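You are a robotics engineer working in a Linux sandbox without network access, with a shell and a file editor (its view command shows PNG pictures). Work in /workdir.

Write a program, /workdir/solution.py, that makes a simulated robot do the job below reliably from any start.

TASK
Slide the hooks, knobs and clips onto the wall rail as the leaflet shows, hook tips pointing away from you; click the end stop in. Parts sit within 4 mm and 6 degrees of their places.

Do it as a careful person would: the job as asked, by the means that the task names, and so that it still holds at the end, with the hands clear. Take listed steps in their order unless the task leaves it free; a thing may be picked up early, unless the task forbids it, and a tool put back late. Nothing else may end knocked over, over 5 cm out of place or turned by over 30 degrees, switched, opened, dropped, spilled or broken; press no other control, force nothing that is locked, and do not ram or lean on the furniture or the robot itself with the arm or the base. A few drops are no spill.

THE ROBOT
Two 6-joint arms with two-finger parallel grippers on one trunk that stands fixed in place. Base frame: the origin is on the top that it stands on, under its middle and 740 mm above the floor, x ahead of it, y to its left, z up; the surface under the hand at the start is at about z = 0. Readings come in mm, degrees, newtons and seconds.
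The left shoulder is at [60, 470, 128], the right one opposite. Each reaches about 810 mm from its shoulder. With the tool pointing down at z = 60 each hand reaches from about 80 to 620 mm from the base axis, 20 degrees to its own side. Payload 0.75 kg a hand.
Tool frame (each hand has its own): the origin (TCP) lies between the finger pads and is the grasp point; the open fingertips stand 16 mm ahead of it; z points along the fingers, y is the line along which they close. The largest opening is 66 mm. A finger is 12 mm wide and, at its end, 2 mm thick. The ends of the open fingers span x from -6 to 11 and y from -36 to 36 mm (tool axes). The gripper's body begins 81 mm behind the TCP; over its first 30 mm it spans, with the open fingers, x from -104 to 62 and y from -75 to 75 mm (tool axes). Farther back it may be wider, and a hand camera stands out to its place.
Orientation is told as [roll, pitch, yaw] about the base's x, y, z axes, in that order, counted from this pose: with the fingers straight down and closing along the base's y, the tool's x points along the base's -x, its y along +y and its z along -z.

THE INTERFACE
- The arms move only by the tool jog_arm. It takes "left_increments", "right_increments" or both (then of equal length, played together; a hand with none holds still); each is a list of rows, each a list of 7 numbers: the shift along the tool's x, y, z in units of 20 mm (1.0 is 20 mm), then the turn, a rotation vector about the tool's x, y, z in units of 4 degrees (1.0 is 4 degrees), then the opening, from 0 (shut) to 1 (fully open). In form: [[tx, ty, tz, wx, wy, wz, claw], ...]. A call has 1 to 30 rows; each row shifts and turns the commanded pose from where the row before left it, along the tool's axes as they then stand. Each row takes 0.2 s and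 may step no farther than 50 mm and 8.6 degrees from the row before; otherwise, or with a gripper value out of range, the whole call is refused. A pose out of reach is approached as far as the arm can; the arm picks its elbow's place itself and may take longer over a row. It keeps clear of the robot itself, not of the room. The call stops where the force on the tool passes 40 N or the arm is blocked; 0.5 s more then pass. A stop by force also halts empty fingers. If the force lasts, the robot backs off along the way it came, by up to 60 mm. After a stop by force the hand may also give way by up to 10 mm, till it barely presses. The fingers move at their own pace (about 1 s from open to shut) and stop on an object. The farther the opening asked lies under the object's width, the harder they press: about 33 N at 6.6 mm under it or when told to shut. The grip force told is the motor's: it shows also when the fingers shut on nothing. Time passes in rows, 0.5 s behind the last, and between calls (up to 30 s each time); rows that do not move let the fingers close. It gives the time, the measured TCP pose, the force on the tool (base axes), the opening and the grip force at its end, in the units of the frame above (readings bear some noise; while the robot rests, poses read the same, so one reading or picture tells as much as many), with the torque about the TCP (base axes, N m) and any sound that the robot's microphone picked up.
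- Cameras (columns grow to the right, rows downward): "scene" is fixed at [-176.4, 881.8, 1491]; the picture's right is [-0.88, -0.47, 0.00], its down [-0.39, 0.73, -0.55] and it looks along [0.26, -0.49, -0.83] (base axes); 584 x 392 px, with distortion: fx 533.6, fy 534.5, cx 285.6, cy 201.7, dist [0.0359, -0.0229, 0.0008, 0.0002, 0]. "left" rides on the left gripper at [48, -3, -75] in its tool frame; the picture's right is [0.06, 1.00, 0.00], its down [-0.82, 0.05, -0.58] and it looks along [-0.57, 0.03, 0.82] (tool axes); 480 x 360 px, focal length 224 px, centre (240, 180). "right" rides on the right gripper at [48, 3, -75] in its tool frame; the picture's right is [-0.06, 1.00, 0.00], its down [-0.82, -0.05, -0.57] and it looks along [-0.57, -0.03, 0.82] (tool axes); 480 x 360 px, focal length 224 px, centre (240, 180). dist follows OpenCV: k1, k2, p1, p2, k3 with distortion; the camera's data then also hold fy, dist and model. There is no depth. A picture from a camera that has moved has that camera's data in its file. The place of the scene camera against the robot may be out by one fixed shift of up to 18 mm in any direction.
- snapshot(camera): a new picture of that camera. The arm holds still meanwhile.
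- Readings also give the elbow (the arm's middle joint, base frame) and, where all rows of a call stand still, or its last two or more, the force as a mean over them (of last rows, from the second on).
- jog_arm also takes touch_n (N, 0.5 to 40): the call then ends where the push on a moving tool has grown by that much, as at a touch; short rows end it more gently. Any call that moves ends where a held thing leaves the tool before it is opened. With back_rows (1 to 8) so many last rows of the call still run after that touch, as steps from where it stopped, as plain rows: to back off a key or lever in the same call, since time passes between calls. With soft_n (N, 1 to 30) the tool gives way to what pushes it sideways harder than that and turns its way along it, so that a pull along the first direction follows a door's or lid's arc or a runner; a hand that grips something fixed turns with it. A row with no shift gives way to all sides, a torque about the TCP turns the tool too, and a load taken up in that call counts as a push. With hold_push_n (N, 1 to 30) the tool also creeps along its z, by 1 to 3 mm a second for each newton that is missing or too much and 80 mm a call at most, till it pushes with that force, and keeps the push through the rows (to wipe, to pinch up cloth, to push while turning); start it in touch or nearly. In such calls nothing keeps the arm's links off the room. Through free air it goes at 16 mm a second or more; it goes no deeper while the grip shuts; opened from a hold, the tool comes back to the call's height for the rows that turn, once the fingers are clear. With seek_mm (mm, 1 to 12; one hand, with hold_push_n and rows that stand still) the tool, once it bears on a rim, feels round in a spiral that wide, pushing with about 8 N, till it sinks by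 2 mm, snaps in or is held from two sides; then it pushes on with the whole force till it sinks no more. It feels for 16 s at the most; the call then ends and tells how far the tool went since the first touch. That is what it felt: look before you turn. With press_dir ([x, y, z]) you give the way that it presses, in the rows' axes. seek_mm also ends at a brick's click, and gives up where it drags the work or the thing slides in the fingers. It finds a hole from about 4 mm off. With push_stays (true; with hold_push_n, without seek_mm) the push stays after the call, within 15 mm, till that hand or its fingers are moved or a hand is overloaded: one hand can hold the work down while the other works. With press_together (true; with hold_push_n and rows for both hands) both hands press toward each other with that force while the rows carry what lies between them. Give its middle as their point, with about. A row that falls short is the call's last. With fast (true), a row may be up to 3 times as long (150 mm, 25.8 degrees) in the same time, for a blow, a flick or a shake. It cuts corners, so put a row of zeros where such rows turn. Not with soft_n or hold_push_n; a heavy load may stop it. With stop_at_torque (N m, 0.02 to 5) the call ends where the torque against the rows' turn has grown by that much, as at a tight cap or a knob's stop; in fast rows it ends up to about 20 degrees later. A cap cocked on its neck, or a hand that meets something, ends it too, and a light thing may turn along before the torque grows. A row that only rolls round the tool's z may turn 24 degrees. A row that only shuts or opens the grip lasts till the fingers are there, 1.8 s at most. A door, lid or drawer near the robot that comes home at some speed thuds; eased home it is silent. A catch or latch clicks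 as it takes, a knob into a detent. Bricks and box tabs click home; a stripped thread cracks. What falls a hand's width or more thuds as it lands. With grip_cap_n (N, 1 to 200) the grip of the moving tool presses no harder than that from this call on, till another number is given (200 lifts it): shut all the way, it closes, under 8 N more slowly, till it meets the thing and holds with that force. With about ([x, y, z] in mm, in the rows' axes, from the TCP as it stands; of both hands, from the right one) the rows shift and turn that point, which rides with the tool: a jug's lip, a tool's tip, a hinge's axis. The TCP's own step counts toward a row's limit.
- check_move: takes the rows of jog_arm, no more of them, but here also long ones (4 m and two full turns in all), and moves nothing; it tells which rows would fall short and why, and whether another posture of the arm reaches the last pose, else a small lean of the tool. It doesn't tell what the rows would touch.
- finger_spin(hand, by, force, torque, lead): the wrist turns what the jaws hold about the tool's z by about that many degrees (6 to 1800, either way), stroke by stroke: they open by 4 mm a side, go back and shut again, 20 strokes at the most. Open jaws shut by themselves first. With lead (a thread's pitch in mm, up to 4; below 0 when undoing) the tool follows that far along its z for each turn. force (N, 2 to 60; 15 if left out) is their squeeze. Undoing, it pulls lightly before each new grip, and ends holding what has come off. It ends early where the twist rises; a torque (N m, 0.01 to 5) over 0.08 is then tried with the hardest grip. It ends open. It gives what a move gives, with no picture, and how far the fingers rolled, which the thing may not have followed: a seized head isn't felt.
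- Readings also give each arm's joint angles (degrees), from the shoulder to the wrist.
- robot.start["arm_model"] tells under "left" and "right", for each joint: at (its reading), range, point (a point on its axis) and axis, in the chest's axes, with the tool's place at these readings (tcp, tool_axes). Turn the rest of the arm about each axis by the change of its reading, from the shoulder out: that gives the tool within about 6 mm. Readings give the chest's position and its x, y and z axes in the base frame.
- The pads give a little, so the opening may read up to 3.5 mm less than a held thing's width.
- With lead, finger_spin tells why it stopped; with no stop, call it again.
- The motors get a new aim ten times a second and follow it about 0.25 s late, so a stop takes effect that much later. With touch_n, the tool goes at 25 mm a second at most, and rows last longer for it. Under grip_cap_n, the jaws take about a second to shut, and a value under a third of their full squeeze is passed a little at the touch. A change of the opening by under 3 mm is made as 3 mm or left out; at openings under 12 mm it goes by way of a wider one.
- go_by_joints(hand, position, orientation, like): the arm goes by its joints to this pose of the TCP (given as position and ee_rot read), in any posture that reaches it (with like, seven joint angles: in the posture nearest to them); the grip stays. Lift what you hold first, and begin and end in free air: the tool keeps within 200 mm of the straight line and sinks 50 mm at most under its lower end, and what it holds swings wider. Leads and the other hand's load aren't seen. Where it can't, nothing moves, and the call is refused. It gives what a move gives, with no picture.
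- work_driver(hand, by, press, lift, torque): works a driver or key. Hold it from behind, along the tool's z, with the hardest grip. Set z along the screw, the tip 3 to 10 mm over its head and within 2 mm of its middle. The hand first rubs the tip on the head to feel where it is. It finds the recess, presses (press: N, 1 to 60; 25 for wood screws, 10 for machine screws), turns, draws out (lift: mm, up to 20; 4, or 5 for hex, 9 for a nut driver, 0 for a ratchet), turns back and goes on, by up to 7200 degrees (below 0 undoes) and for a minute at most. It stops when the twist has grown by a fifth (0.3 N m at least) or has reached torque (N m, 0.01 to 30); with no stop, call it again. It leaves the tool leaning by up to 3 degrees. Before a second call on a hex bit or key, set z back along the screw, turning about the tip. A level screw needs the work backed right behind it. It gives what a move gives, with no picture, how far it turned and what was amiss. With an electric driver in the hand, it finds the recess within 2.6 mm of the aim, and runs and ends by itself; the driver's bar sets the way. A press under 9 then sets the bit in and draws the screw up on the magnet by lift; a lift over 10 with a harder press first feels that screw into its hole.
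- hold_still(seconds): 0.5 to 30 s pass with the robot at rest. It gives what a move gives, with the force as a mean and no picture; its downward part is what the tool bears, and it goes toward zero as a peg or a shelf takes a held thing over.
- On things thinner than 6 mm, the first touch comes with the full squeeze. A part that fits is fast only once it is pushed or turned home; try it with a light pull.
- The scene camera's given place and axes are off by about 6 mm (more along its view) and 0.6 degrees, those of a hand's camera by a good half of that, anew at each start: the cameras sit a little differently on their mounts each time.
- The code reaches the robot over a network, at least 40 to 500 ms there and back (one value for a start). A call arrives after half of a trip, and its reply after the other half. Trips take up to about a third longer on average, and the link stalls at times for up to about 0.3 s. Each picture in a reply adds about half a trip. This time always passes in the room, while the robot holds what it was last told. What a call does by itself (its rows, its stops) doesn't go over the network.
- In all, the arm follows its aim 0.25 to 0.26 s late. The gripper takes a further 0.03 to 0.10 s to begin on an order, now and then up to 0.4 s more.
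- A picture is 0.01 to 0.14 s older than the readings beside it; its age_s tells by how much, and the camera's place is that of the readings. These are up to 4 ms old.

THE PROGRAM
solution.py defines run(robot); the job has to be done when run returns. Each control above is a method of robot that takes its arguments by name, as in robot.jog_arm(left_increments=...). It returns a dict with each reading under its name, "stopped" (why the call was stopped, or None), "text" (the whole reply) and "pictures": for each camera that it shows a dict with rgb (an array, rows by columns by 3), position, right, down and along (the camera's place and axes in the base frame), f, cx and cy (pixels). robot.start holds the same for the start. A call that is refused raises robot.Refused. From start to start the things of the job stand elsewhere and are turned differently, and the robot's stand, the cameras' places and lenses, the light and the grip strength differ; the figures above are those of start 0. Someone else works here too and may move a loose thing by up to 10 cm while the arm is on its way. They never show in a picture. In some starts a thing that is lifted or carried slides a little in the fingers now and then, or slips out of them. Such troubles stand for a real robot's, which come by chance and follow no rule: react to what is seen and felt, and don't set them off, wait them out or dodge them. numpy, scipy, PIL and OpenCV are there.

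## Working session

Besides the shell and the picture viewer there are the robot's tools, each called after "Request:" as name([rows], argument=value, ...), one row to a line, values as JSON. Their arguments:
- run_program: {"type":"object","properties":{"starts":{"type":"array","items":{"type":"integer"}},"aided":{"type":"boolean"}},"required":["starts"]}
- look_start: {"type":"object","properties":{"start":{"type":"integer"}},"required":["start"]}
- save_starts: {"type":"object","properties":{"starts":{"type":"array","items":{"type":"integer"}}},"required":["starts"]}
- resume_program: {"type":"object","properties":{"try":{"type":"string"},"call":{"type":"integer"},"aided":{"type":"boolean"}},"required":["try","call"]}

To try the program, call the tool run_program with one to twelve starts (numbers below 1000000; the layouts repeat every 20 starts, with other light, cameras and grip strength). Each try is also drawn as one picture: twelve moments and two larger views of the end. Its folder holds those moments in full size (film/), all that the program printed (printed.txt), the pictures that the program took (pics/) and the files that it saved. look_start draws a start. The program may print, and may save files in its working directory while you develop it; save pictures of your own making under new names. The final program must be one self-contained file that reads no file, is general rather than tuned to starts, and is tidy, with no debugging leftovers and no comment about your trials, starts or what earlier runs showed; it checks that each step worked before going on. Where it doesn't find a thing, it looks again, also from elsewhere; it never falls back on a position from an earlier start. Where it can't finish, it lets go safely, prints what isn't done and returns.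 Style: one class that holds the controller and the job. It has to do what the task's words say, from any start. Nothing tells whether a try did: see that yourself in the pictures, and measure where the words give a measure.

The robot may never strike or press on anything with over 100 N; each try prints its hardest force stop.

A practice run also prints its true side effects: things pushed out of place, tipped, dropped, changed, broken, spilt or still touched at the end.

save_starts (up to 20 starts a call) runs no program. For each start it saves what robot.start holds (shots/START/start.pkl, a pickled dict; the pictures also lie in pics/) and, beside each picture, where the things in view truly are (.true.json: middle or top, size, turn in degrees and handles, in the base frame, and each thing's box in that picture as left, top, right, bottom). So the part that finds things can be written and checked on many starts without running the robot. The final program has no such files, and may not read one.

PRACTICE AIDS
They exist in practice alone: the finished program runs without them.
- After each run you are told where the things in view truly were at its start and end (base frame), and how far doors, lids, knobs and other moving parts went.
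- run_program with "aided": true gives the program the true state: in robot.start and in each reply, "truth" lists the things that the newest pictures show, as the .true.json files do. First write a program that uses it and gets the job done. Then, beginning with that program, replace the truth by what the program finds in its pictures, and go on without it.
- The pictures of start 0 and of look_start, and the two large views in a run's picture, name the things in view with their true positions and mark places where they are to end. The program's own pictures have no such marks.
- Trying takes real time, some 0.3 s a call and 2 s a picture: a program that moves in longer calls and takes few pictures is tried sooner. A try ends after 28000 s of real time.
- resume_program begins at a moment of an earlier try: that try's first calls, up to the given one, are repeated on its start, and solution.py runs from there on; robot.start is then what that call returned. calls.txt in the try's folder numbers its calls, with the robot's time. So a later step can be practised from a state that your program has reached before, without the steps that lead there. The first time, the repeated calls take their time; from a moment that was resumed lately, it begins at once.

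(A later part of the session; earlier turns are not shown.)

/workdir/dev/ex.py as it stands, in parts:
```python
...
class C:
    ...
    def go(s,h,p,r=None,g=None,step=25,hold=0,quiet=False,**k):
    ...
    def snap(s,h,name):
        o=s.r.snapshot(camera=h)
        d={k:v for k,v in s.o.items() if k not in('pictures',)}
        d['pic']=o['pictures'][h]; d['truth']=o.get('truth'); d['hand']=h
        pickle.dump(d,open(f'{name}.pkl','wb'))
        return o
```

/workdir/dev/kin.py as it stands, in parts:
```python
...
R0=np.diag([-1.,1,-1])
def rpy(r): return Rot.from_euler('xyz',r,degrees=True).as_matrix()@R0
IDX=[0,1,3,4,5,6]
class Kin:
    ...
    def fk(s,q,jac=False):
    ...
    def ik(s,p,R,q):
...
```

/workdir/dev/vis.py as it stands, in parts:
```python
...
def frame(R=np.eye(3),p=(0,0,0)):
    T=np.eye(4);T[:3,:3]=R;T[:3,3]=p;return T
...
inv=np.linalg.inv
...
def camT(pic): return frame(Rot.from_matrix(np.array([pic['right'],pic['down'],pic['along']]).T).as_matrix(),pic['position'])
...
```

View /workdir/z1.png

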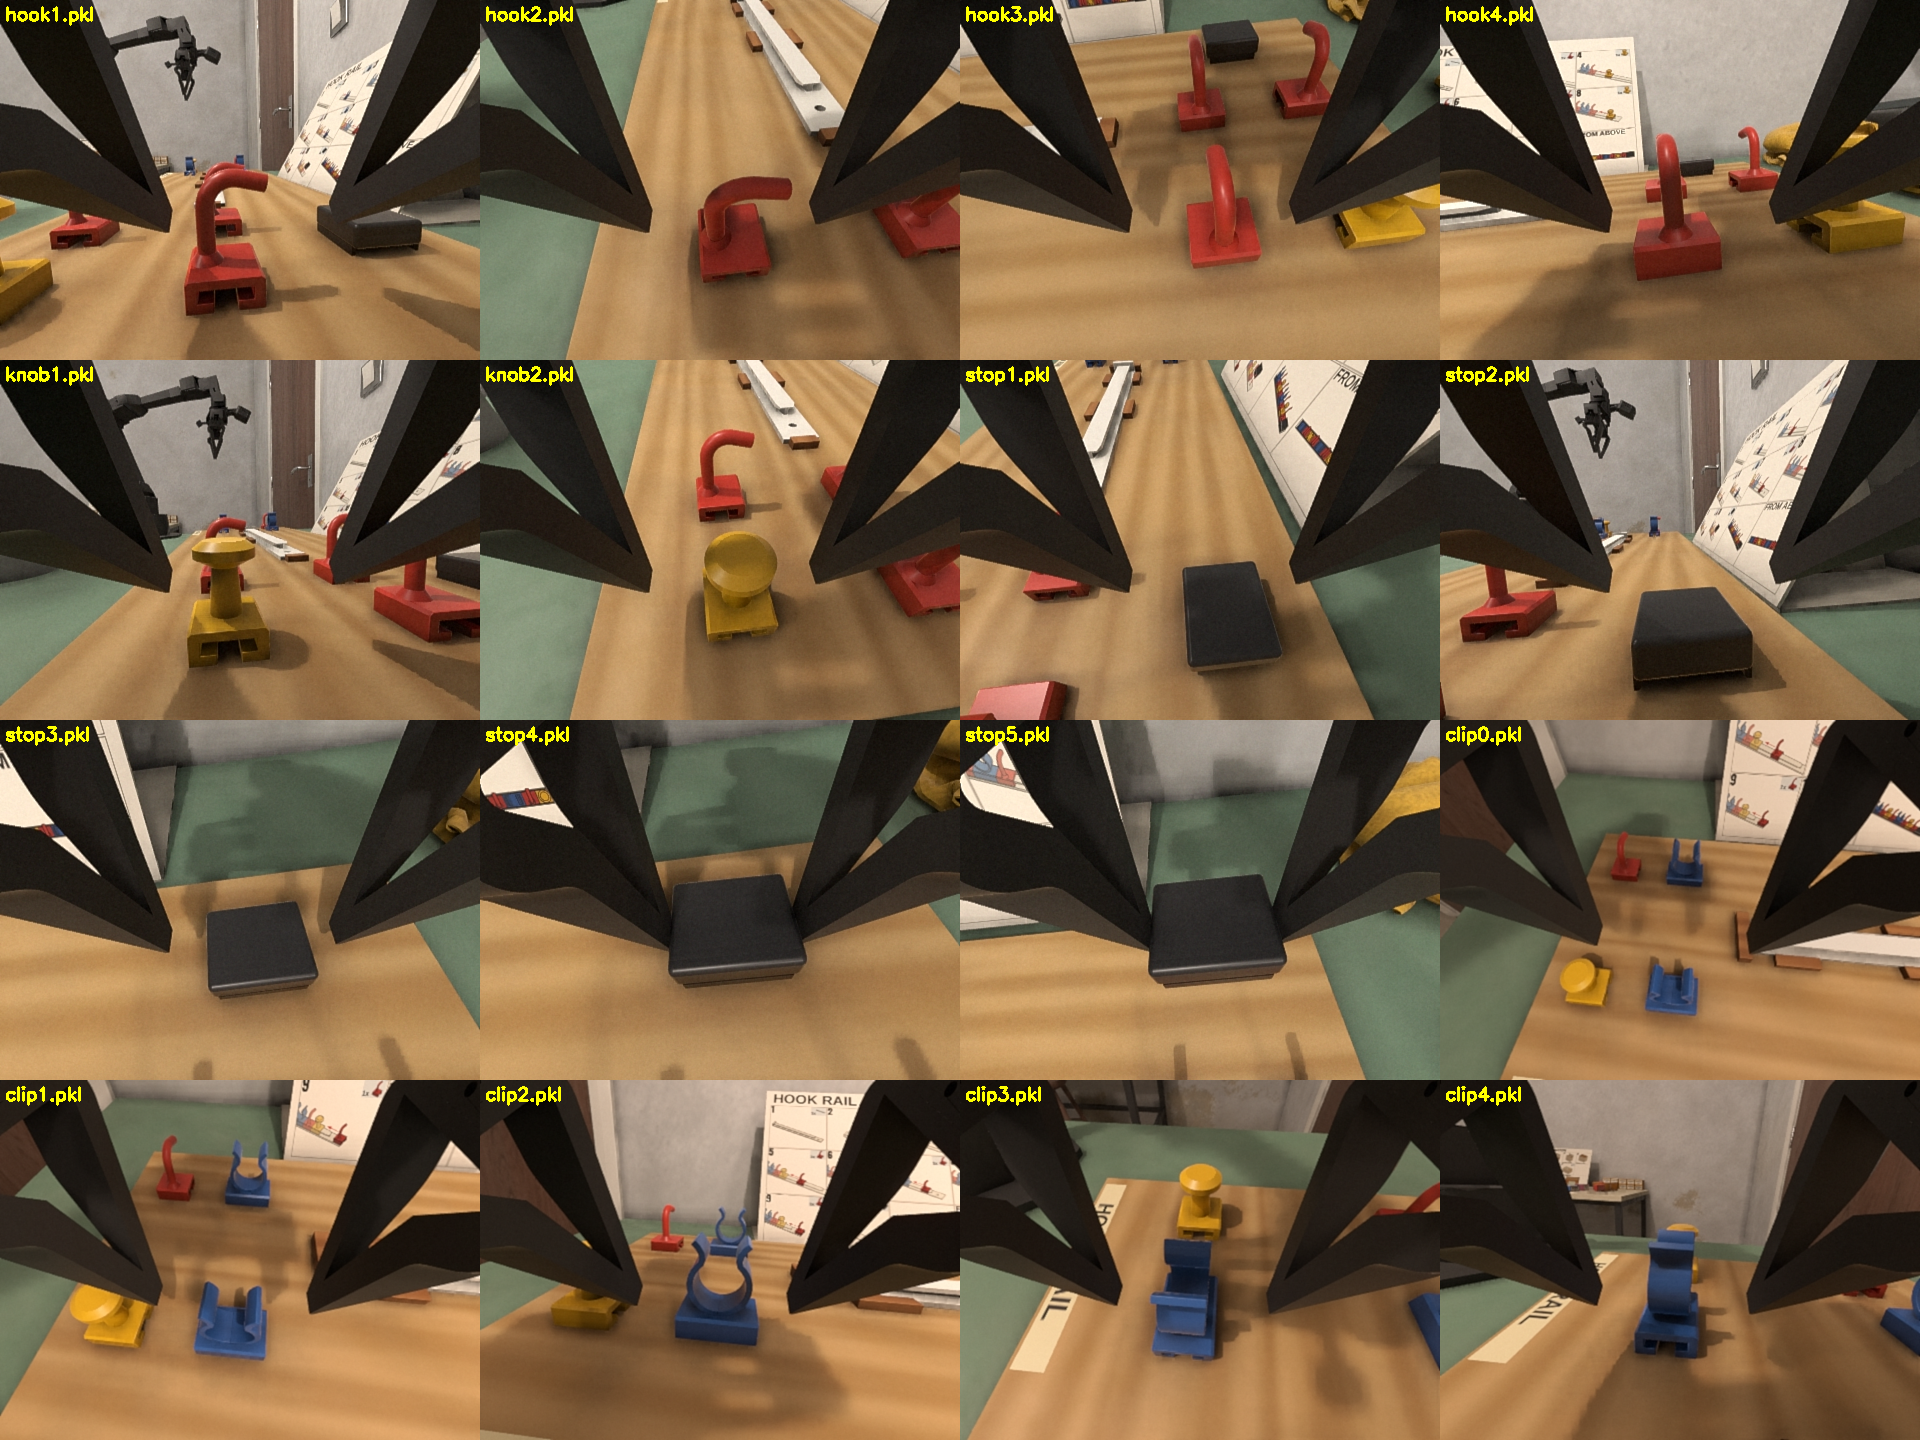

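View /workdir/z.png

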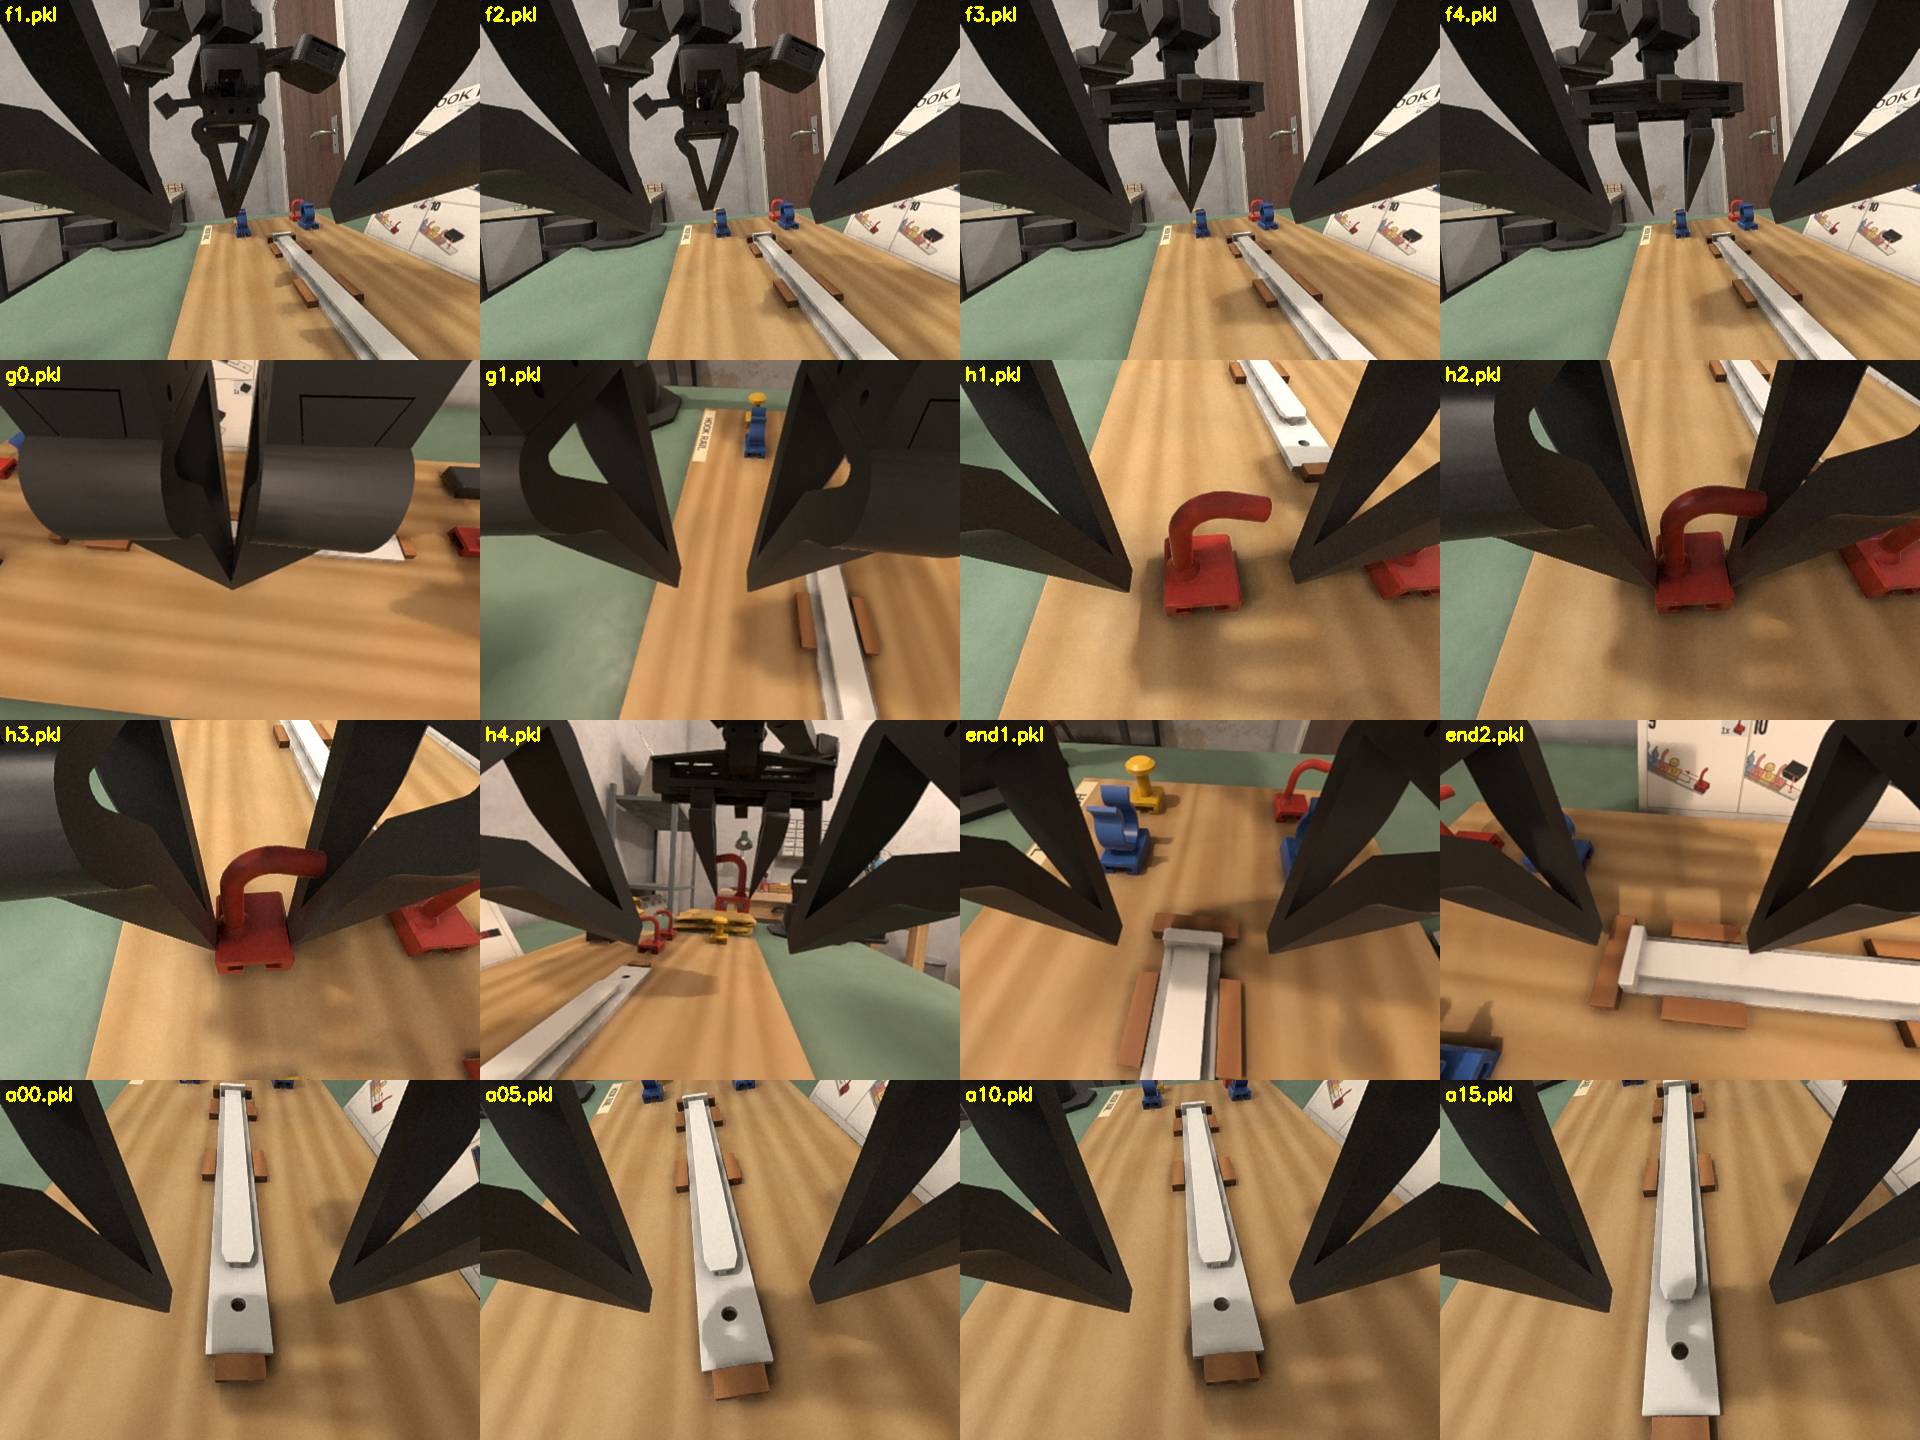

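```bash
cd /workdir; tail -30 runs/008_start0/calls.txt | cut -c1-250 | head -8; grep -n "touch" -A8 runs/008_start0/printed.txt | cut -c1-900 | head -30
python - <<'E'
import pickle,numpy as np,sys
sys.path.insert(0,'dev')
from vis import *;from kin import *
np.set_printoptions(precision=3,suppress=True,linewidth=200)
for s in range(4):
    st=pickle.load(open(f'shots/{s}/start.pkl','rb'))
    for h in('left','right'):
        T=frame(rpy(st[h+'_ee_rot']),st[h+'_position']);M=inv(T)@camT(st['pictures'][h])
        print(s,h,M[:3,3],Rot.from_matrix(M[:3,:3]).as_euler('xyz',degrees=True),st['pictures'][h]['position'])
print(st['arm_model']['right']);print(st['chest position'],st['chest axes']);print(st['pictures']['right'].keys(),st['pictures']['right']['right'])
E
```

```text
90 99.6 s jog_arm
91 100.4 s jog_arm
92 101.3 s jog_arm
93 102.2 s jog_arm
94 103.0 s jog_arm
95 103.9 s jog_arm
96 104.8 s jog_arm
97 105.7 s jog_arm
30:touch
31-right cmd [290. -80.   0.] [0, 0, 90] -> [289.5, -80.0, 48.0] [0.3, 0.3, 90.1] [-0.1, -0.2, 0.0] 19.4 stopped in row 4 (right hand): the force on the tool changed by as much as was asked; the commanded pose now lies on the row's line, as far along as the tool got t 44.6
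32-clock: 44.6
33-left_position: [368.7, 349.7, 286.6]
34-left_ee_rot: [0.4, 0.7, 0.0]
35-left_force: [-0.2, -0.3, -0.1]
36-left_ft_torque: [0.03, -0.03, -0.01]
37-left_opening: 66.1
38-left_finger_force: 0.1
0 left [ 47.854  -3.808 -74.806] [-35.162   0.     86.619] [321.4 345.8 361.9]
0 right [ 47.749   2.736 -74.932] [-35.145   0.026  93.454] [303.7 -45.  305.3]
1 left [ 48.424  -2.577 -74.884] [-35.125   0.071  86.607] [274.5 265.  351.4]
1 right [ 47.713   2.616 -75.113] [-35.08    0.093  93.495] [241.5 -21.8 306.1]
2 left [ 48.323  -2.839 -74.775] [-35.112   0.012  86.518] [252.1 288.9 408.9]
2 right [ 47.691   2.666 -74.7  ] [-35.11   -0.001  93.426] [243.3  -2.1 309. ]
3 left [ 48.792  -3.048 -74.775] [-35.02    0.026  86.571] [259.5 172.1 330.5]
3 right [ 48.08    2.799 -74.834] [-35.037   0.021  93.426] [297.6 -76.3 306.1]
{'at': [53.8, 27.96, 0.0, 49.43, 0.17, 103.47, 53.72], 'range': [[-175.0, 175.0], [-104.0, 70.0], [0.0, 0.0], [2.0, 178.0], [-175.0, 175.0], [-105.0, 126.0], [-175.0, 175.0]], 'point': [[60.0, -470.0, -48.0], [60.0, -470.0, 0.0], [60.0, -470.0, 0.0], [174.1, -314.0, 237.1], [289.4, -156.5, 280.8], [347.0, -77.8, 302.6], [345.8, -78.9, 197.9]], 'axis': [[0.0, 0.0, 1.0], [-0.807, 0.5905, 0.0], [0.0, 0.0, 0.0], [-0.807, 0.5905, 0.0], [0.5763, 0.7875, 0.2184], [-0.8074, 0.59, 0.0028], [-0.0111, -0.0104, -0.9999]], 'slides': [False, False, False, False, False, False, False], 'tcp': [344.9, -79.9, 102.9], 'tool_axes': [[-0.9999, -0.0013, 0.0103], [-0.0015, 0.9999, -0.0104], [-0.0103, -0.0104, -0.9999]]}
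[-0.0, 0.1, 128.0] [[1.0, 0.0004, 0.0], [-0.0004, 1.0, 0.0], [0.0, 0.0, 1.0]]
dict_keys(['position', 'right', 'down', 'along', 'f', 'cx', 'cy', 'age_s', 'rgb']) [ 0.058  0.998 -0.011]
```

```bash
cd /workdir; cat > solution.py <<'E'
import sys; sys.path.insert(0,'/workdir/dev')
from ex import *
from kin import *
def run(robot):
    c=C(robot); rs=np.random.RandomState(1); log=[]
    for h,sg in(('right',-1),('left',1)):
        K=Kin(robot.start,h)
        c.go(h,[330,sg*250,250],[0,0,0],quiet=True); c.go(h,[330,sg*250,250],[0,0,90],quiet=True)
    for h,sg in(('right',-1),('left',1)):
        K=Kin(robot.start,h)
        q=np.array(c.o[h+'_joint angles'])[IDX]
        def goq(q,tag,hold=0):
            p,R=K.fk(q)
            o=c.go(h,p,Rot.from_matrix(R@R0).as_euler('xyz',degrees=True),quiet=True,hold=hold)
            qm,_=K.ik(np.array(o[h+'_position']),rpy(o[h+'_ee_rot']),q)
            log.append(dict(h=h,tag=tag,qc=q.copy(),qm=qm,f=o[h+'_force'],t=o['clock'],qj=o[h+'_joint angles'],txt=o['text']))
        n=0
        while n<24:
            p=np.array([rs.uniform(280,470),rs.uniform(-290,10) if sg<0 else rs.uniform(0,400),rs.uniform(110,150)])
            R=Rot.from_euler('x',rs.uniform(-5,20)*-sg,degrees=True).as_matrix()@rpy([0,rs.uniform(-5,5),90+rs.uniform(-15,15)])
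            q1,e=K.ik(p,R,q)
            if e>.1 or q1[2]<22: continue
            q=q1;goq(q,'big')
            c.g[h]=[1,1,.7,.45][n%4]
            for k in range(3):
                q=q+rs.choice([-1,1],6)*np.array([.8,3,2,1.5,2,2])*rs.uniform(.2,1.2,6);q[1]=min(q[1],q1[1]+2);q[2]=np.clip(q[2],q1[2]-2,q1[2]+2)
                goq(q,'small')
            goq(q,'hold',hold=3)
            c.snap(h,f'{h[0]}{n:02d}');n+=1
        c.go(h,[330,sg*300,250],[0,0,90],quiet=True)
    pickle.dump((robot.start['arm_model'],log),open('log.pk','wb'))
E
```

```text
(no output)
```

Request:
run_program(starts=[0,2,7], aided=true)

```text
start 0: the program ran to its end; ended at 330 s after 294 calls; force stops 0; side effects: none; picture: runs/009_start0/film.png
truly, at the start (base frame, mm): broom clip middle [455.0, 320.0, 48.0], turned -90.0 degrees; sliding hook middle [292.0, -170.0, 47.0], turned -90.0 degrees; sliding knob middle [310.0, 395.0, 43.0], turned -90.0 degrees; sliding hook middle [387.0, -245.0, 47.0], turned -90.0 degrees; broom clip middle [310.0, 320.0, 48.0], turned -90.0 degrees; sliding hook middle [387.0, -170.0, 47.0], turned -90.0 degrees; sliding knob middle [290.0, -245.0, 43.0], turned -90.0 degrees; sliding hook middle [457.0, 395.0, 47.0], turned -90.0 degrees; end stop middle [475.0, -207.0, 30.0], turned -90.0 degrees; wall rail middle [375.0, 75.0, 31.0], turned -90.0 degrees; hook rail jig board middle [375.0, 75.0, 17.0], turned -90.0 degrees; hook rail leaflet middle [648.0, 68.0, 133.0], turned -90.0 degrees
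truly, at the end (base frame, mm): broom clip middle [455.0, 320.0, 48.0], turned -90.0 degrees; sliding hook middle [292.0, -170.0, 47.0], turned -90.0 degrees; sliding knob middle [310.0, 395.0, 43.0], turned -90.0 degrees; sliding hook middle [387.0, -245.0, 47.0], turned -90.0 degrees; broom clip middle [310.0, 320.0, 48.0], turned -90.0 degrees; sliding hook middle [387.0, -170.0, 47.0], turned -90.0 degrees; sliding knob middle [290.0, -245.0, 43.0], turned -90.0 degrees; sliding hook middle [457.0, 395.0, 47.0], turned -90.0 degrees; end stop middle [475.0, -207.0, 30.0], turned -90.0 degrees; folded yellow t-shirt middle [315.0, -472.0, 31.0], turned -89.0 degrees; folded yellow t-shirt middle [325.0, -468.0, 10.0], turned -91.0 degrees; wall rail middle [375.0, 75.0, 31.0], turned -90.0 degrees; hook rail jig board middle [375.0, 75.0, 17.0], turned -90.0 degrees; yellow t-shirt middle [610.0, -466.0, 28.0], its own corners (two of the hem, then the upper outer ends) [[547.0, -448.0, 2.0], [576.0, -535.0, 2.0], [606.0, -562.0, 1.0], [566.0, -383.0, 1.0]], the middle of its top edge [710.0, -487.0, 2.0], 20% lying open; hook rail leaflet middle [648.0, 68.0, 133.0], turned -90.0 degrees

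start 2: the program ran to its end; ended at 383 s after 294 calls; force stops 0; side effects: none; picture: runs/009_start2/film.png
truly, at the start (base frame, mm): broom clip middle [455.0, 370.0, 48.0], turned -90.0 degrees; sliding hook middle [292.0, -120.0, 47.0], turned -90.0 degrees; sliding knob middle [310.0, 445.0, 43.0], turned -90.0 degrees; sliding hook middle [387.0, -195.0, 47.0], turned -90.0 degrees; broom clip middle [310.0, 370.0, 48.0], turned -90.0 degrees; sliding hook middle [387.0, -120.0, 47.0], turned -90.0 degrees; sliding knob middle [290.0, -195.0, 43.0], turned -90.0 degrees; sliding hook middle [457.0, 445.0, 47.0], turned -90.0 degrees; end stop middle [475.0, -157.0, 30.0], turned -90.0 degrees; wall rail middle [375.0, 125.0, 31.0], turned -90.0 degrees; hook rail jig board middle [375.0, 125.0, 17.0], turned -90.0 degrees; hook rail leaflet middle [640.0, 125.0, 133.0], turned -90.0 degrees
truly, at the end (base frame, mm): broom clip middle [455.0, 370.0, 48.0], turned -90.0 degrees; sliding hook middle [292.0, -120.0, 47.0], turned -90.0 degrees; sliding knob middle [310.0, 445.0, 43.0], turned -90.0 degrees; sliding hook middle [387.0, -195.0, 47.0], turned -90.0 degrees; broom clip middle [310.0, 370.0, 48.0], turned -90.0 degrees; sliding hook middle [442.0, -49.0, 47.0], turned -90.0 degrees; sliding knob middle [290.0, -195.0, 43.0], turned -90.0 degrees; sliding hook middle [457.0, 445.0, 47.0], turned -90.0 degrees; end stop middle [475.0, -157.0, 30.0], turned -90.0 degrees; folded yellow t-shirt middle [315.0, -422.0, 31.0], turned -89.0 degrees; folded yellow t-shirt middle [325.0, -418.0, 10.0], turned -91.0 degrees; wall rail middle [375.0, 125.0, 31.0], turned -90.0 degrees; hook rail jig board middle [375.0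, 125.0, 17.0], turned -90.0 degrees; yellow t-shirt middle [610.0, -416.0, 28.0], its own corners (two of the hem, then the upper outer ends) [[547.0, -398.0, 2.0], [576.0, -485.0, 2.0], [606.0, -512.0, 1.0], [566.0, -333.0, 1.0]], the middle of its top edge [710.0, -437.0, 2.0], 20% lying open; hook rail leaflet middle [640.0, 125.0, 133.0], turned -90.0 degrees

start 7: the program ran to its end; ended at 313 s after 294 calls; force stops 0; side effects: none; picture: runs/009_start7/film.png
truly, at the start (base frame, mm): broom clip middle [455.0, 320.0, 48.0], turned -90.0 degrees; sliding hook middle [292.0, -170.0, 47.0], turned -90.0 degrees; sliding knob middle [310.0, 395.0, 43.0], turned -90.0 degrees; sliding hook middle [387.0, -245.0, 47.0], turned -90.0 degrees; broom clip middle [310.0, 320.0, 48.0], turned -90.0 degrees; sliding hook middle [387.0, -170.0, 47.0], turned -90.0 degrees; sliding knob middle [290.0, -245.0, 43.0], turned -90.0 degrees; sliding hook middle [457.0, 395.0, 47.0], turned -90.0 degrees; end stop middle [475.0, -207.0, 30.0], turned -90.0 degrees; wall rail middle [375.0, 75.0, 31.0], turned -90.0 degrees; hook rail jig board middle [375.0, 75.0, 17.0], turned -90.0 degrees; hook rail leaflet middle [640.0, 75.0, 133.0], turned -90.0 degrees
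truly, at the end (base frame, mm): broom clip middle [441.0, 243.0, 48.0], turned -92.0 degrees; sliding hook middle [292.0, -170.0, 47.0], turned -90.0 degrees; sliding knob middle [310.0, 395.0, 43.0], turned -90.0 degrees; sliding hook middle [387.0, -245.0, 47.0], turned -90.0 degrees; broom clip middle [310.0, 320.0, 48.0], turned -90.0 degrees; sliding hook middle [387.0, -170.0, 47.0], turned -90.0 degrees; sliding knob middle [290.0, -245.0, 43.0], turned -90.0 degrees; sliding hook middle [457.0, 395.0, 47.0], turned -90.0 degrees; end stop middle [475.0, -207.0, 30.0], turned -90.0 degrees; folded yellow t-shirt middle [315.0, -472.0, 31.0], turned -89.0 degrees; folded yellow t-shirt middle [325.0, -468.0, 10.0], turned -91.0 degrees; wall rail middle [375.0, 75.0, 31.0], turned -90.0 degrees; hook rail jig board middle [375.0, 75.0, 17.0], turned -90.0 degrees; yellow t-shirt middle [610.0, -466.0, 28.0], its own corners (two of the hem, then the upper outer ends) [[547.0, -448.0, 2.0], [576.0, -535.0, 2.0], [606.0, -562.0, 1.0], [566.0, -384.0, 1.0]], the middle of its top edge [710.0, -487.0, 2.0], 20% lying open; hook rail leaflet middle [640.0, 75.0, 133.0], turned -90.0 degrees
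```

```bash
cd /workdir; cat > dev/an3.py <<'E'
import pickle,numpy as np,sys
np.set_printoptions(precision=2,suppress=True,linewidth=200)
for s in(0,2,7):
    am,log=pickle.load(open(f'runs/009_start{s}/log.pk','rb'))
    for h in('right','left'):
        L=[l for l in log if l['h']==h]
        qc=np.array([l['qc'] for l in L]);qm=np.array([l['qm'] for l in L]);tag=np.array([l['tag'] for l in L])[1:]
        e=(qm-qc)[1:];d=np.diff(qm,axis=0);dc=np.diff(qc,axis=0)
        print(s,h,'range',qm.min(0),qm.max(0),[l['txt'][:80] for l in L if 'reach' in l['txt']])
        for j in range(6):
            o=f'  j{j}'
            for t in('small','big'):
                for sg in(1,-1):
                    m=(tag==t)&(d[:,j]*sg>.25)
                    o+=f' | {t}{sg:+d} n={m.sum():2d} {e[m,j].mean():6.2f}±{e[m,j].std():.2f}'
            m=tag=='hold'
            print(o,'| hold creep',np.round(np.mean(-d[m,j]*np.sign(e[m,j])),3))
E
python dev/an3.py
```

```text
0 right range [ 18.82 -18.17  23.77  -3.92  59.41 -78.64] [ 61.63  51.67 122.76  19.57 102.48 -18.34] []
  j0 | small+1 n=24  -0.32±0.17 | small-1 n=30  -0.07±0.21 | big+1 n=10  -0.42±0.24 | big-1 n=13   0.01±0.17 | hold creep 0.006
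  j1 | small+1 n=19  -0.87±0.33 | small-1 n=30   0.81±0.68 | big+1 n= 7  -0.93±0.33 | big-1 n=14   0.92±0.36 | hold creep 0.068
  j2 | small+1 n=27  -0.07±0.59 | small-1 n=25   0.65±0.50 | big+1 n=15  -0.21±0.38 | big-1 n= 8   0.90±0.61 | hold creep 0.052
  j3 | small+1 n=34   0.16±0.30 | small-1 n=31   0.48±0.32 | big+1 n=11   0.13±0.32 | big-1 n=12   0.44±0.35 | hold creep 0.003
  j4 | small+1 n=31  -0.39±0.28 | small-1 n=32   0.09±0.34 | big+1 n=12  -0.49±0.36 | big-1 n=11   0.21±0.32 | hold creep 0.035
  j5 | small+1 n=39  -0.50±0.32 | small-1 n=32  -0.07±0.35 | big+1 n=12  -0.47±0.36 | big-1 n=11  -0.03±0.33 | hold creep 0.05
0 left range [  5.31 -15.27  50.24  -5.78  52.12  83.75] [ 66.01  41.6  122.32  23.98  96.75 150.23] []
  j0 | small+1 n=24  -0.01±0.18 | small-1 n=19   0.25±0.17 | big+1 n=10  -0.09±0.24 | big-1 n=11   0.39±0.27 | hold creep 0.007
  j1 | small+1 n=19  -0.47±0.30 | small-1 n=17   1.39±0.40 | big+1 n=13  -0.47±0.22 | big-1 n=10   1.07±0.56 | hold creep 0.052
  j2 | small+1 n=23  -0.37±0.45 | small-1 n=30   0.41±0.44 | big+1 n=11  -0.27±0.40 | big-1 n=12   0.55±0.37 | hold creep 0.034
  j3 | small+1 n=27  -0.59±0.30 | small-1 n=34  -0.07±0.31 | big+1 n=10  -0.70±0.34 | big-1 n=13  -0.08±0.28 | hold creep 0.001
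  j4 | small+1 n=34  -0.38±0.29 | small-1 n=31   0.37±0.36 | big+1 n=11  -0.26±0.30 | big-1 n=12   0.14±0.32 | hold creep 0.061
  j5 | small+1 n=34  -0.02±0.26 | small-1 n=34   0.35±0.26 | big+1 n=10   0.01±0.31 | big-1 n=12   0.54±0.32 | hold creep 0.017
2 right range [ 19.09 -18.32  23.79  -3.6   59.32 -78.65] [ 61.54  52.23 122.35  19.74 102.65 -18.55] []
  j0 | small+1 n=21  -0.37±0.16 | small-1 n=24  -0.03±0.16 | big+1 n=10  -0.38±0.15 | big-1 n=13   0.01±0.11 | hold creep -0.009
  j1 | small+1 n=17  -1.02±0.28 | small-1 n=28   1.02±0.60 | big+1 n= 7  -0.99±0.27 | big-1 n=14   1.17±0.32 | hold creep 0.071
  j2 | small+1 n=27   0.02±0.34 | small-1 n=27   0.75±0.26 | big+1 n=15  -0.17±0.38 | big-1 n= 8   0.83±0.47 | hold creep 0.062
  j3 | small+1 n=33   0.37±0.29 | small-1 n=28   0.72±0.30 | big+1 n=11   0.40±0.32 | big-1 n=11   0.70±0.28 | hold creep -0.028
  j4 | small+1 n=32  -0.37±0.27 | small-1 n=27   0.14±0.24 | big+1 n=11  -0.45±0.31 | big-1 n=11   0.21±0.28 | hold creep 0.092
  j5 | small+1 n=37  -0.44±0.28 | small-1 n=32  -0.05±0.29 | big+1 n=12  -0.35±0.32 | big-1 n=11  -0.13±0.26 | hold creep 0.027
2 left range [  5.55 -15.08  49.08  -5.57  52.05  84.13] [ 66.05  42.09 122.19  24.22  97.44 149.9 ] []
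  j0 | small+1 n=24  -0.16±0.11 | small-1 n=18   0.14±0.14 | big+1 n=11  -0.20±0.07 | big-1 n=11   0.28±0.10 | hold creep 0.051
  j1 | small+1 n=19  -0.35±0.21 | small-1 n=17   1.51±0.46 | big+1 n=13  -0.42±0.12 | big-1 n= 9   1.36±0.59 | hold creep 0.047
  j2 | small+1 n=24  -0.45±0.21 | small-1 n=28   0.34±0.29 | big+1 n=11  -0.45±0.36 | big-1 n=12   0.52±0.16 | hold creep 0.055
  j3 | small+1 n=29  -0.25±0.26 | small-1 n=34   0.18±0.29 | big+1 n=10  -0.46±0.30 | big-1 n=12   0.17±0.26 | hold creep 0.004
  j4 | small+1 n=35  -0.24±0.22 | small-1 n=33   0.37±0.23 | big+1 n=11  -0.26±0.19 | big-1 n=12   0.27±0.29 | hold creep 0.077
  j5 | small+1 n=33  -0.30±0.22 | small-1 n=30   0.19±0.30 | big+1 n=10  -0.23±0.16 | big-1 n=12   0.36±0.24 | hold creep 0.079
7 right range [ 19.2  -18.48  25.98  -3.83  59.29 -78.86] [ 61.84  51.16 122.67  19.61 101.48 -18.23] []
  j0 | small+1 n=23  -0.27±0.17 | small-1 n=29   0.01±0.18 | big+1 n=10  -0.27±0.25 | big-1 n=13   0.03±0.19 | hold creep 0.022
  j1 | small+1 n=18  -1.12±0.44 | small-1 n=28   0.88±0.47 | big+1 n= 7  -1.23±0.23 | big-1 n=14   0.85±0.42 | hold creep 0.061
  j2 | small+1 n=24   0.18±0.78 | small-1 n=28   0.93±0.61 | big+1 n=15   0.08±0.44 | big-1 n= 8   1.34±0.48 | hold creep 0.071
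  j3 | small+1 n=32   0.17±0.29 | small-1 n=30   0.48±0.36 | big+1 n=11   0.16±0.34 | big-1 n=12   0.54±0.36 | hold creep -0.032
  j4 | small+1 n=34  -0.56±0.29 | small-1 n=31  -0.12±0.39 | big+1 n=11  -0.63±0.24 | big-1 n=12  -0.36±0.40 | hold creep 0.035
  j5 | small+1 n=38  -0.40±0.38 | small-1 n=31  -0.04±0.29 | big+1 n=12  -0.32±0.33 | big-1 n=11  -0.05±0.36 | hold creep 0.001
7 left range [  5.41 -15.34  49.15  -5.85  51.44  84.05] [ 66.16  42.18 122.42  23.7   97.35 150.32] []
  j0 | small+1 n=25  -0.06±0.18 | small-1 n=22   0.13±0.19 | big+1 n=11  -0.06±0.26 | big-1 n=11   0.24±0.20 | hold creep 0.016
  j1 | small+1 n=19  -0.46±0.30 | small-1 n=16   1.48±0.35 | big+1 n=13  -0.49±0.37 | big-1 n= 9   1.23±0.68 | hold creep 0.058
  j2 | small+1 n=24  -0.41±0.32 | small-1 n=28   0.55±0.26 | big+1 n=11  -0.38±0.48 | big-1 n=12   0.74±0.49 | hold creep 0.083
  j3 | small+1 n=26  -0.70±0.26 | small-1 n=34  -0.19±0.29 | big+1 n=10  -0.86±0.30 | big-1 n=13  -0.08±0.25 | hold creep 0.008
  j4 | small+1 n=35  -0.29±0.28 | small-1 n=30   0.27±0.23 | big+1 n=11  -0.52±0.31 | big-1 n=12   0.31±0.31 | hold creep 0.05
  j5 | small+1 n=33  -0.06±0.28 | small-1 n=34   0.30±0.33 | big+1 n=10  -0.05±0.37 | big-1 n=12   0.34±0.26 | hold creep 0.043
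```

```bash
cd /workdir; cat > dev/an4.py <<'E'
import pickle,numpy as np,sys,cv2
sys.path.insert(0,'dev')
from kin import *
np.set_printoptions(precision=2,suppress=True,linewidth=200)
for s in(0,2,7):
    am,log=pickle.load(open(f'runs/009_start{s}/log.pk','rb'))
    for h in('right','left'):
        K=Kin({'arm_model':am,'chest position':[0,0,128]},h)
        L=[l for l in log if l['h']==h]
        qc=np.array([l['qc'] for l in L]);qm=np.array([l['qm'] for l in L]);tag=np.array([l['tag'] for l in L])[1:]
        qj=np.array([l['qj'] for l in L])[:,IDX]
        e=(qm-qc)[1:];d=np.diff(qm,axis=0);Q=qm[1:]
        print(s,h,'qj-qm',(qj-qm).mean(0),(qj-qm).std(0))
        for j in range(6):
            m=abs(d[:,j])>.25
            A=np.c_[np.sign(d[m,j]),np.ones(m.sum()),(Q[m][:,[0,1,2,4]]-Q.mean(0)[[0,1,2,4]])/30]
            c=np.linalg.lstsq(A,e[m,j],rcond=None)[0];r=e[m,j]-A@c
            best=[]
            for f in np.arange(.01,4,.002):
                B=np.c_[A,np.sin(2*np.pi*f*Q[m,j]),np.cos(2*np.pi*f*Q[m,j])]
                cc=np.linalg.lstsq(B,e[m,j],rcond=None)[0];best.append((np.std(e[m,j]-B@cc),1/f,np.hypot(*cc[-2:])))
            print('  ',j,c,'res',r.std().round(2),'periodic',np.array(min(best)), 'autocorr',np.corrcoef(r[1:],r[:-1])[0,1].round(2))
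E
python dev/an4.py
```

```text
0 right qj-qm [-0.02  0.    0.01  0.01 -0.   -0.02] [0.04 0.06 0.1  0.04 0.07 0.05]
   0 [-0.17 -0.2   0.43 -0.05 -0.11 -0.21] res 0.13 periodic [0.11 7.94 0.12] autocorr 0.34
   1 [-0.95 -0.03 -0.53  0.9   0.01 -1.13] res 0.43 periodic [0.39 0.45 0.28] autocorr 0.08
   2 [-0.38  0.28  0.16 -0.75 -0.27  0.98] res 0.5 periodic [0.42 8.62 0.43] autocorr 0.41
   3 [-0.15  0.3  -0.86  0.03  0.06  0.03] res 0.15 periodic [0.14 0.5  0.08] autocorr 0.21
   4 [-0.23 -0.16 -0.15  0.31 -0.05 -0.86] res 0.29 periodic [0.27 0.47 0.15] autocorr 0.15
   5 [-0.23 -0.27  0.65 -0.14 -0.27 -0.18] res 0.19 periodic [0.17 7.04 0.11] autocorr 0.18
0 left qj-qm [-0.    0.01 -0.   -0.01 -0.01  0.01] [0.04 0.04 0.05 0.05 0.05 0.05]
   0 [-0.17  0.13  0.15  0.08  0.16 -0.15] res 0.19 periodic [0.17 0.39 0.15] autocorr 0.25
   1 [-0.91  0.4  -0.19 -0.2  -0.82 -0.67] res 0.3 periodic [0.26 0.39 0.23] autocorr 0.33
   2 [-0.41  0.06  0.42  0.67  0.99  0.68] res 0.39 periodic [0.34 4.07 0.3 ] autocorr 0.63
   3 [-0.21 -0.34 -0.53 -0.23 -0.06  0.33] res 0.14 periodic [0.13 0.31 0.07] autocorr 0.06
   4 [-0.29 -0.02 -0.17 -0.1  -0.37 -0.33] res 0.32 periodic [0.29 0.42 0.16] autocorr 0.59
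   5 [-0.24  0.19  0.34  0.57  0.53 -0.08] res 0.24 periodic [0.22 0.28 0.17] autocorr 0.26
2 right qj-qm [ 0.01  0.01 -0.03 -0.01  0.01  0.01] [0.03 0.05 0.08 0.05 0.06 0.06]
   0 [-0.17 -0.19  0.19  0.63  0.34 -0.07] res 0.09 periodic [0.08 0.31 0.05] autocorr 0.11
   1 [-1.13  0.03 -0.15  0.89  0.16 -0.49] res 0.37 periodic [0.34 0.39 0.24] autocorr -0.15
   2 [-0.45  0.35 -0.35  0.49  0.45  0.15] res 0.33 periodic [0.3  0.35 0.2 ] autocorr 0.04
   3 [-0.16  0.54 -0.72 -0.05  0.06  0.08] res 0.13 periodic [0.12 0.25 0.07] autocorr 0.07
   4 [-0.26 -0.11  0.07 -0.74 -0.69 -0.24] res 0.23 periodic [0.21 0.39 0.13] autocorr -0.19
   5 [-0.2  -0.25  0.45  0.43  0.18  0.14] res 0.17 periodic [0.16 1.92 0.09] autocorr -0.1
2 left qj-qm [ 0.01 -0.02  0.01 -0.   -0.    0.  ] [0.04 0.04 0.05 0.04 0.06 0.06]
   0 [-0.2   0.    0.14  0.33  0.26  0.03] res 0.1 periodic [0.09 2.21 0.07] autocorr -0.14
   1 [-0.93  0.54  0.04 -0.41 -0.7  -0.52] res 0.32 periodic [0.29 0.52 0.2 ] autocorr -0.2
   2 [-0.41 -0.03  0.07 -0.09  0.17  0.14] res 0.26 periodic [ 0.22 45.45  0.29] autocorr 0.18
   3 [-0.2  -0.06 -0.48 -0.68 -0.44  0.07] res 0.15 periodic [0.14 0.62 0.09] autocorr 0.03
   4 [-0.26  0.04 -0.   -0.02 -0.22 -0.28] res 0.22 periodic [ 0.21 10.87  0.11] autocorr 0.23
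   5 [-0.29 -0.02  0.26  0.45  0.3  -0.04] res 0.22 periodic [0.19 1.18 0.14] autocorr 0.05
7 right qj-qm [-0.01 -0.01  0.01 -0.   -0.01 -0.01] [0.03 0.06 0.09 0.05 0.07 0.05]
   0 [-0.14 -0.12  0.29  0.27  0.1  -0.08] res 0.14 periodic [0.13 6.67 0.1 ] autocorr 0.49
   1 [-1.09 -0.14 -0.14  1.65  0.71 -0.6 ] res 0.32 periodic [ 0.25 83.33  0.47] autocorr 0.27
   2 [-0.36  0.53  0.04 -1.09 -0.83  0.51] res 0.59 periodic [  0.52 100.     0.49] autocorr 0.53
   3 [-0.18  0.35 -0.84  0.23  0.24  0.09] res 0.15 periodic [0.14 1.22 0.08] autocorr 0.09
   4 [-0.16 -0.37  0.07 -0.38 -0.39 -0.69] res 0.32 periodic [  0.29 100.     2.02] autocorr 0.32
   5 [-0.2  -0.22  0.77 -0.36 -0.26  0.17] res 0.22 periodic [0.2  0.62 0.14] autocorr 0.27
7 left qj-qm [ 0.01 -0.01  0.   -0.02  0.    0.02] [0.03 0.04 0.05 0.04 0.05 0.06]
   0 [-0.13  0.05  0.08  0.12  0.09  0.11] res 0.2 periodic [ 0.18 45.45  0.15] autocorr 0.26
   1 [-0.99  0.47  0.1   0.67 -0.04 -0.37] res 0.3 periodic [0.27 1.72 0.19] autocorr -0.01
   2 [-0.48  0.1  -0.08 -0.96 -0.63 -0.02] res 0.35 periodic [0.31 0.98 0.22] autocorr 0.2
   3 [-0.25 -0.44 -0.47 -0.47 -0.29  0.1 ] res 0.16 periodic [0.15 8.33 0.1 ] autocorr 0.09
   4 [-0.3  -0.03  0.14  0.18  0.05 -0.03] res 0.27 periodic [0.25 1.06 0.14] autocorr 0.16
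   5 [-0.2   0.13  0.33  0.93  0.83  0.19] res 0.28 periodic [ 0.26 23.81  0.17] autocorr 0.33
```

```bash
cd /workdir; cat > dev/an4.py <<'E'
import pickle,numpy as np,sys,cv2
sys.path.insert(0,'dev')
from kin import *
np.set_printoptions(precision=2,suppress=True,linewidth=200)
for s in(0,2,7):
    am,log=pickle.load(open(f'runs/009_start{s}/log.pk','rb'));st=pickle.load(open(f'shots/{s}/start.pkl','rb'))
    for h in('right','left'):
        K=Kin({'arm_model':am,'chest position':[0,0,128]},h)
        L=[l for l in log if l['h']==h]
        qc=np.array([l['qc'] for l in L]);qm=np.array([l['qm'] for l in L]);tag=np.array([l['tag'] for l in L])[1:]
        e=(qm-qc)[1:];d=np.diff(qm,axis=0);Q=qm[1:];p0=np.array(st[h+'_position'])
        A=[];b=[];jj=[];ii=[]
        for i in range(len(e)):
            p,R,J=K.fk(Q[i],True);r=p-p0
            G=np.eye(6);G[:3,3:]=-np.array([[0,-r[2],r[1]],[r[2],0,-r[0]],[-r[1],r[0],0]]);G[:,3:]*=np.pi/180
            M=np.degrees(np.linalg.solve(J,G))
            for j in range(6):
                if abs(d[i,j])>.25:
                    a=np.zeros(15);a[:6]=M[j];a[6+j]=-np.sign(d[i,j])
                    if j in(1,2,4): a[12+(1,2,4).index(j)]=1
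                    A.append(a);b.append(e[i,j]);jj.append(j);ii.append(i)
        A=np.array(A);b=np.array(b);jj=np.array(jj);ii=np.array(ii)
        c=np.linalg.lstsq(A,b,rcond=None)[0];r=b-A@c
        print(s,h,'start',p0,st[h+'_ee_rot'],'E',c[:6],'band',c[6:12],'off',c[12:],'\n    res',np.array([r[jj==j].std() for j in range(6)]),'ac',np.array([np.corrcoef(r[jj==j][1:],r[jj==j][:-1])[0,1] for j in range(6)]))
        if s==0 and h=='right':
            for j in(1,2,4):
                m=jj==j;print(np.c_[d[ii[m],j],r[m],Q[ii[m],j]][:40].T)
E
python dev/an4.py
```

```text
0 right start [350.8 -48.7 230. ] [-0.8, 0.5, 0.1] E [-1.36 -2.63 13.52  1.29 -1.02  0.04] band [0.16 0.87 0.38 0.15 0.27 0.23] off [1.54 0.16 0.01] 
    res [0.14 0.53 0.52 0.15 0.31 0.2 ] ac [0.35 0.37 0.4  0.17 0.21 0.17]
[[  2.02  -1.97  -0.91  -0.38   0.29 -11.99  -3.56  -2.7    0.93  -0.66   0.97 -18.41  -2.62  -1.44  -2.89  67.32   2.48  -0.99   0.98 -16.82  -3.53  -1.78  -7.21  -3.37  -1.43   0.39  10.11   1.29
   -0.6   -2.14  -3.47  -3.13  -0.5    0.77  13.62   1.83   0.3   -8.12  -4.72 -19.43]
 [ -0.29   0.57   0.27  -0.34  -0.31   0.01   0.04   0.1   -0.37  -0.36  -0.45  -0.92  -0.69  -0.75  -0.7   -0.22   0.3   -2.5    0.2    0.69   0.46   0.45   0.21   0.38   0.36   0.16  -0.1   -0.09
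    0.37   0.26  -0.03   0.05   0.26  -0.19   0.1   -0.08   0.22   0.09   0.27  -0.07]
 [ 26.66  24.72  23.81  23.45  23.75  11.79   8.23   5.53   6.46   5.86   6.83 -11.23 -13.84 -15.28 -18.17  49.19  51.67  50.69  51.67  34.82  31.29  29.51  22.2   18.84  17.41  17.79  28.    29.29
   28.69  26.55  22.94  19.81  19.31  20.09  33.75  35.58  35.88  27.9   23.62   4.07]]
[[  0.41  -1.3   -2.28  -0.67  -1.23   1.91   0.34   0.45  21.85   0.88   1.33   1.1   -0.33  22.94  -0.84   1.26  -1.63 -94.43  -2.73   3.33   0.88   0.31  33.04  -0.34  -0.44   1.08  16.89  -0.66
   -6.06  -1.8   10.89   1.75  -1.24   1.25 -23.19   0.7   10.4    0.77  -1.27  -1.15]
 [  0.     0.06   0.09  -0.25   0.17   0.42   0.46   0.04  -0.12   0.22  -0.17   0.05   0.35   0.24   0.37   0.37   0.18   0.34  -0.47   1.72   0.7    1.02  -0.23   0.2    0.19   0.12  -0.1    0.22
    0.55   0.33   0.23  -0.03  -0.09  -0.01  -0.12  -0.57   0.2    0.04   0.1   -0.43]
 [ 77.76  76.65  74.15  73.5   72.27  73.97  74.17  74.62  96.58  97.5   98.85  99.95  99.62 122.34 121.51 122.76 121.13  26.5   23.77  27.1   27.98  28.29  61.33  60.99  60.55  61.63  78.62  77.96
   71.52  69.72  80.64  82.38  81.14  82.39  59.29  60.04  70.51  71.28  70.01  68.87]]
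[[ -2.11   0.65  -0.88   3.41  -1.68   0.28  -0.37   7.26  -1.53  -1.41  -1.35 -11.54   2.03   0.53   1.14   8.29  -0.39  -0.98   1.41   0.34 -12.44  -0.79   0.87   1.2   34.57   2.74  -1.52  -1.69
   -0.28 -18.34  -2.15  -2.2   -2.17   1.65   1.27   1.1   -7.61  -1.99   1.29  -0.58]
 [  0.04   0.2    0.02   0.13   0.12   0.44   0.04  -0.17  -0.39  -0.06   0.14  -0.13   0.17   0.25  -0.19   0.15  -0.17  -0.24  -0.35  -0.01   0.02  -0.24  -0.49   0.25  -0.     0.45  -0.93  -0.43
   -0.72   0.19   0.02   0.17  -0.09   0.02   0.05  -0.31  -0.13   0.11  -0.16   0.21]
 [ 70.76  71.41  70.53  74.07  72.38  72.67  72.3   79.6   78.07  76.66  75.31  63.67  65.7   66.23  67.36  75.84  75.45  74.47  75.89  76.23  63.79  63.    63.87  65.07  99.74 102.48 100.96  99.27
   98.99  80.65  78.5   76.3   74.12  75.69  76.96  78.06  70.37  68.38  69.67  69.09]]
0 left start [368.6 350.  286.7] [0.3, 0.5, 0.0] E [-0.96 -0.01  5.97 -0.28 -1.02 -0.11] band [0.18 0.88 0.39 0.24 0.32 0.24] off [ 1.03  0.51 -0.11] 
    res [0.21 0.38 0.41 0.15 0.32 0.25] ac [0.27 0.47 0.63 0.18 0.6  0.29]
2 right start [291.   -4.6 234.3] [0.0, 0.0, 0.2] E [-1.15 -1.85 13.56  1.34 -0.66 -0.05] band [0.18 1.06 0.42 0.16 0.28 0.19] off [ 1.31  0.49 -0.21] 
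    res [0.09 0.47 0.35 0.14 0.25 0.18] ac [ 0.16  0.18  0.13  0.09 -0.03 -0.1 ]
2 left start [299.9 292.  333.8] [0.2, 0.4, 0.0] E [-1.26  0.94  4.87 -0.49 -0.79 -0.05] band [0.2  0.93 0.41 0.21 0.28 0.29] off [ 1.12  0.42 -0.1 ] 
    res [0.11 0.37 0.26 0.17 0.23 0.22] ac [-0.05 -0.08  0.15  0.13  0.25  0.04]
7 right start [352.1 -43.  230.1] [-0.8, 0.5, 0.0] E [-2.05 -2.47 12.01  1.3  -0.94 -0.03] band [0.15 0.95 0.37 0.18 0.19 0.2 ] off [1.45 0.   0.12] 
    res [0.14 0.44 0.53 0.17 0.33 0.22] ac [0.51 0.56 0.48 0.17 0.26 0.27]
7 left start [366.8 374.1 287.8] [0.2, 0.6, 0.0] E [-0.44  0.16  4.71 -0.21 -0.99 -0.  ] band [0.13 0.94 0.5  0.26 0.3  0.2 ] off [0.92 0.52 0.02] 
    res [0.2  0.39 0.36 0.17 0.28 0.29] ac [0.26 0.33 0.22 0.11 0.18 0.35]
```

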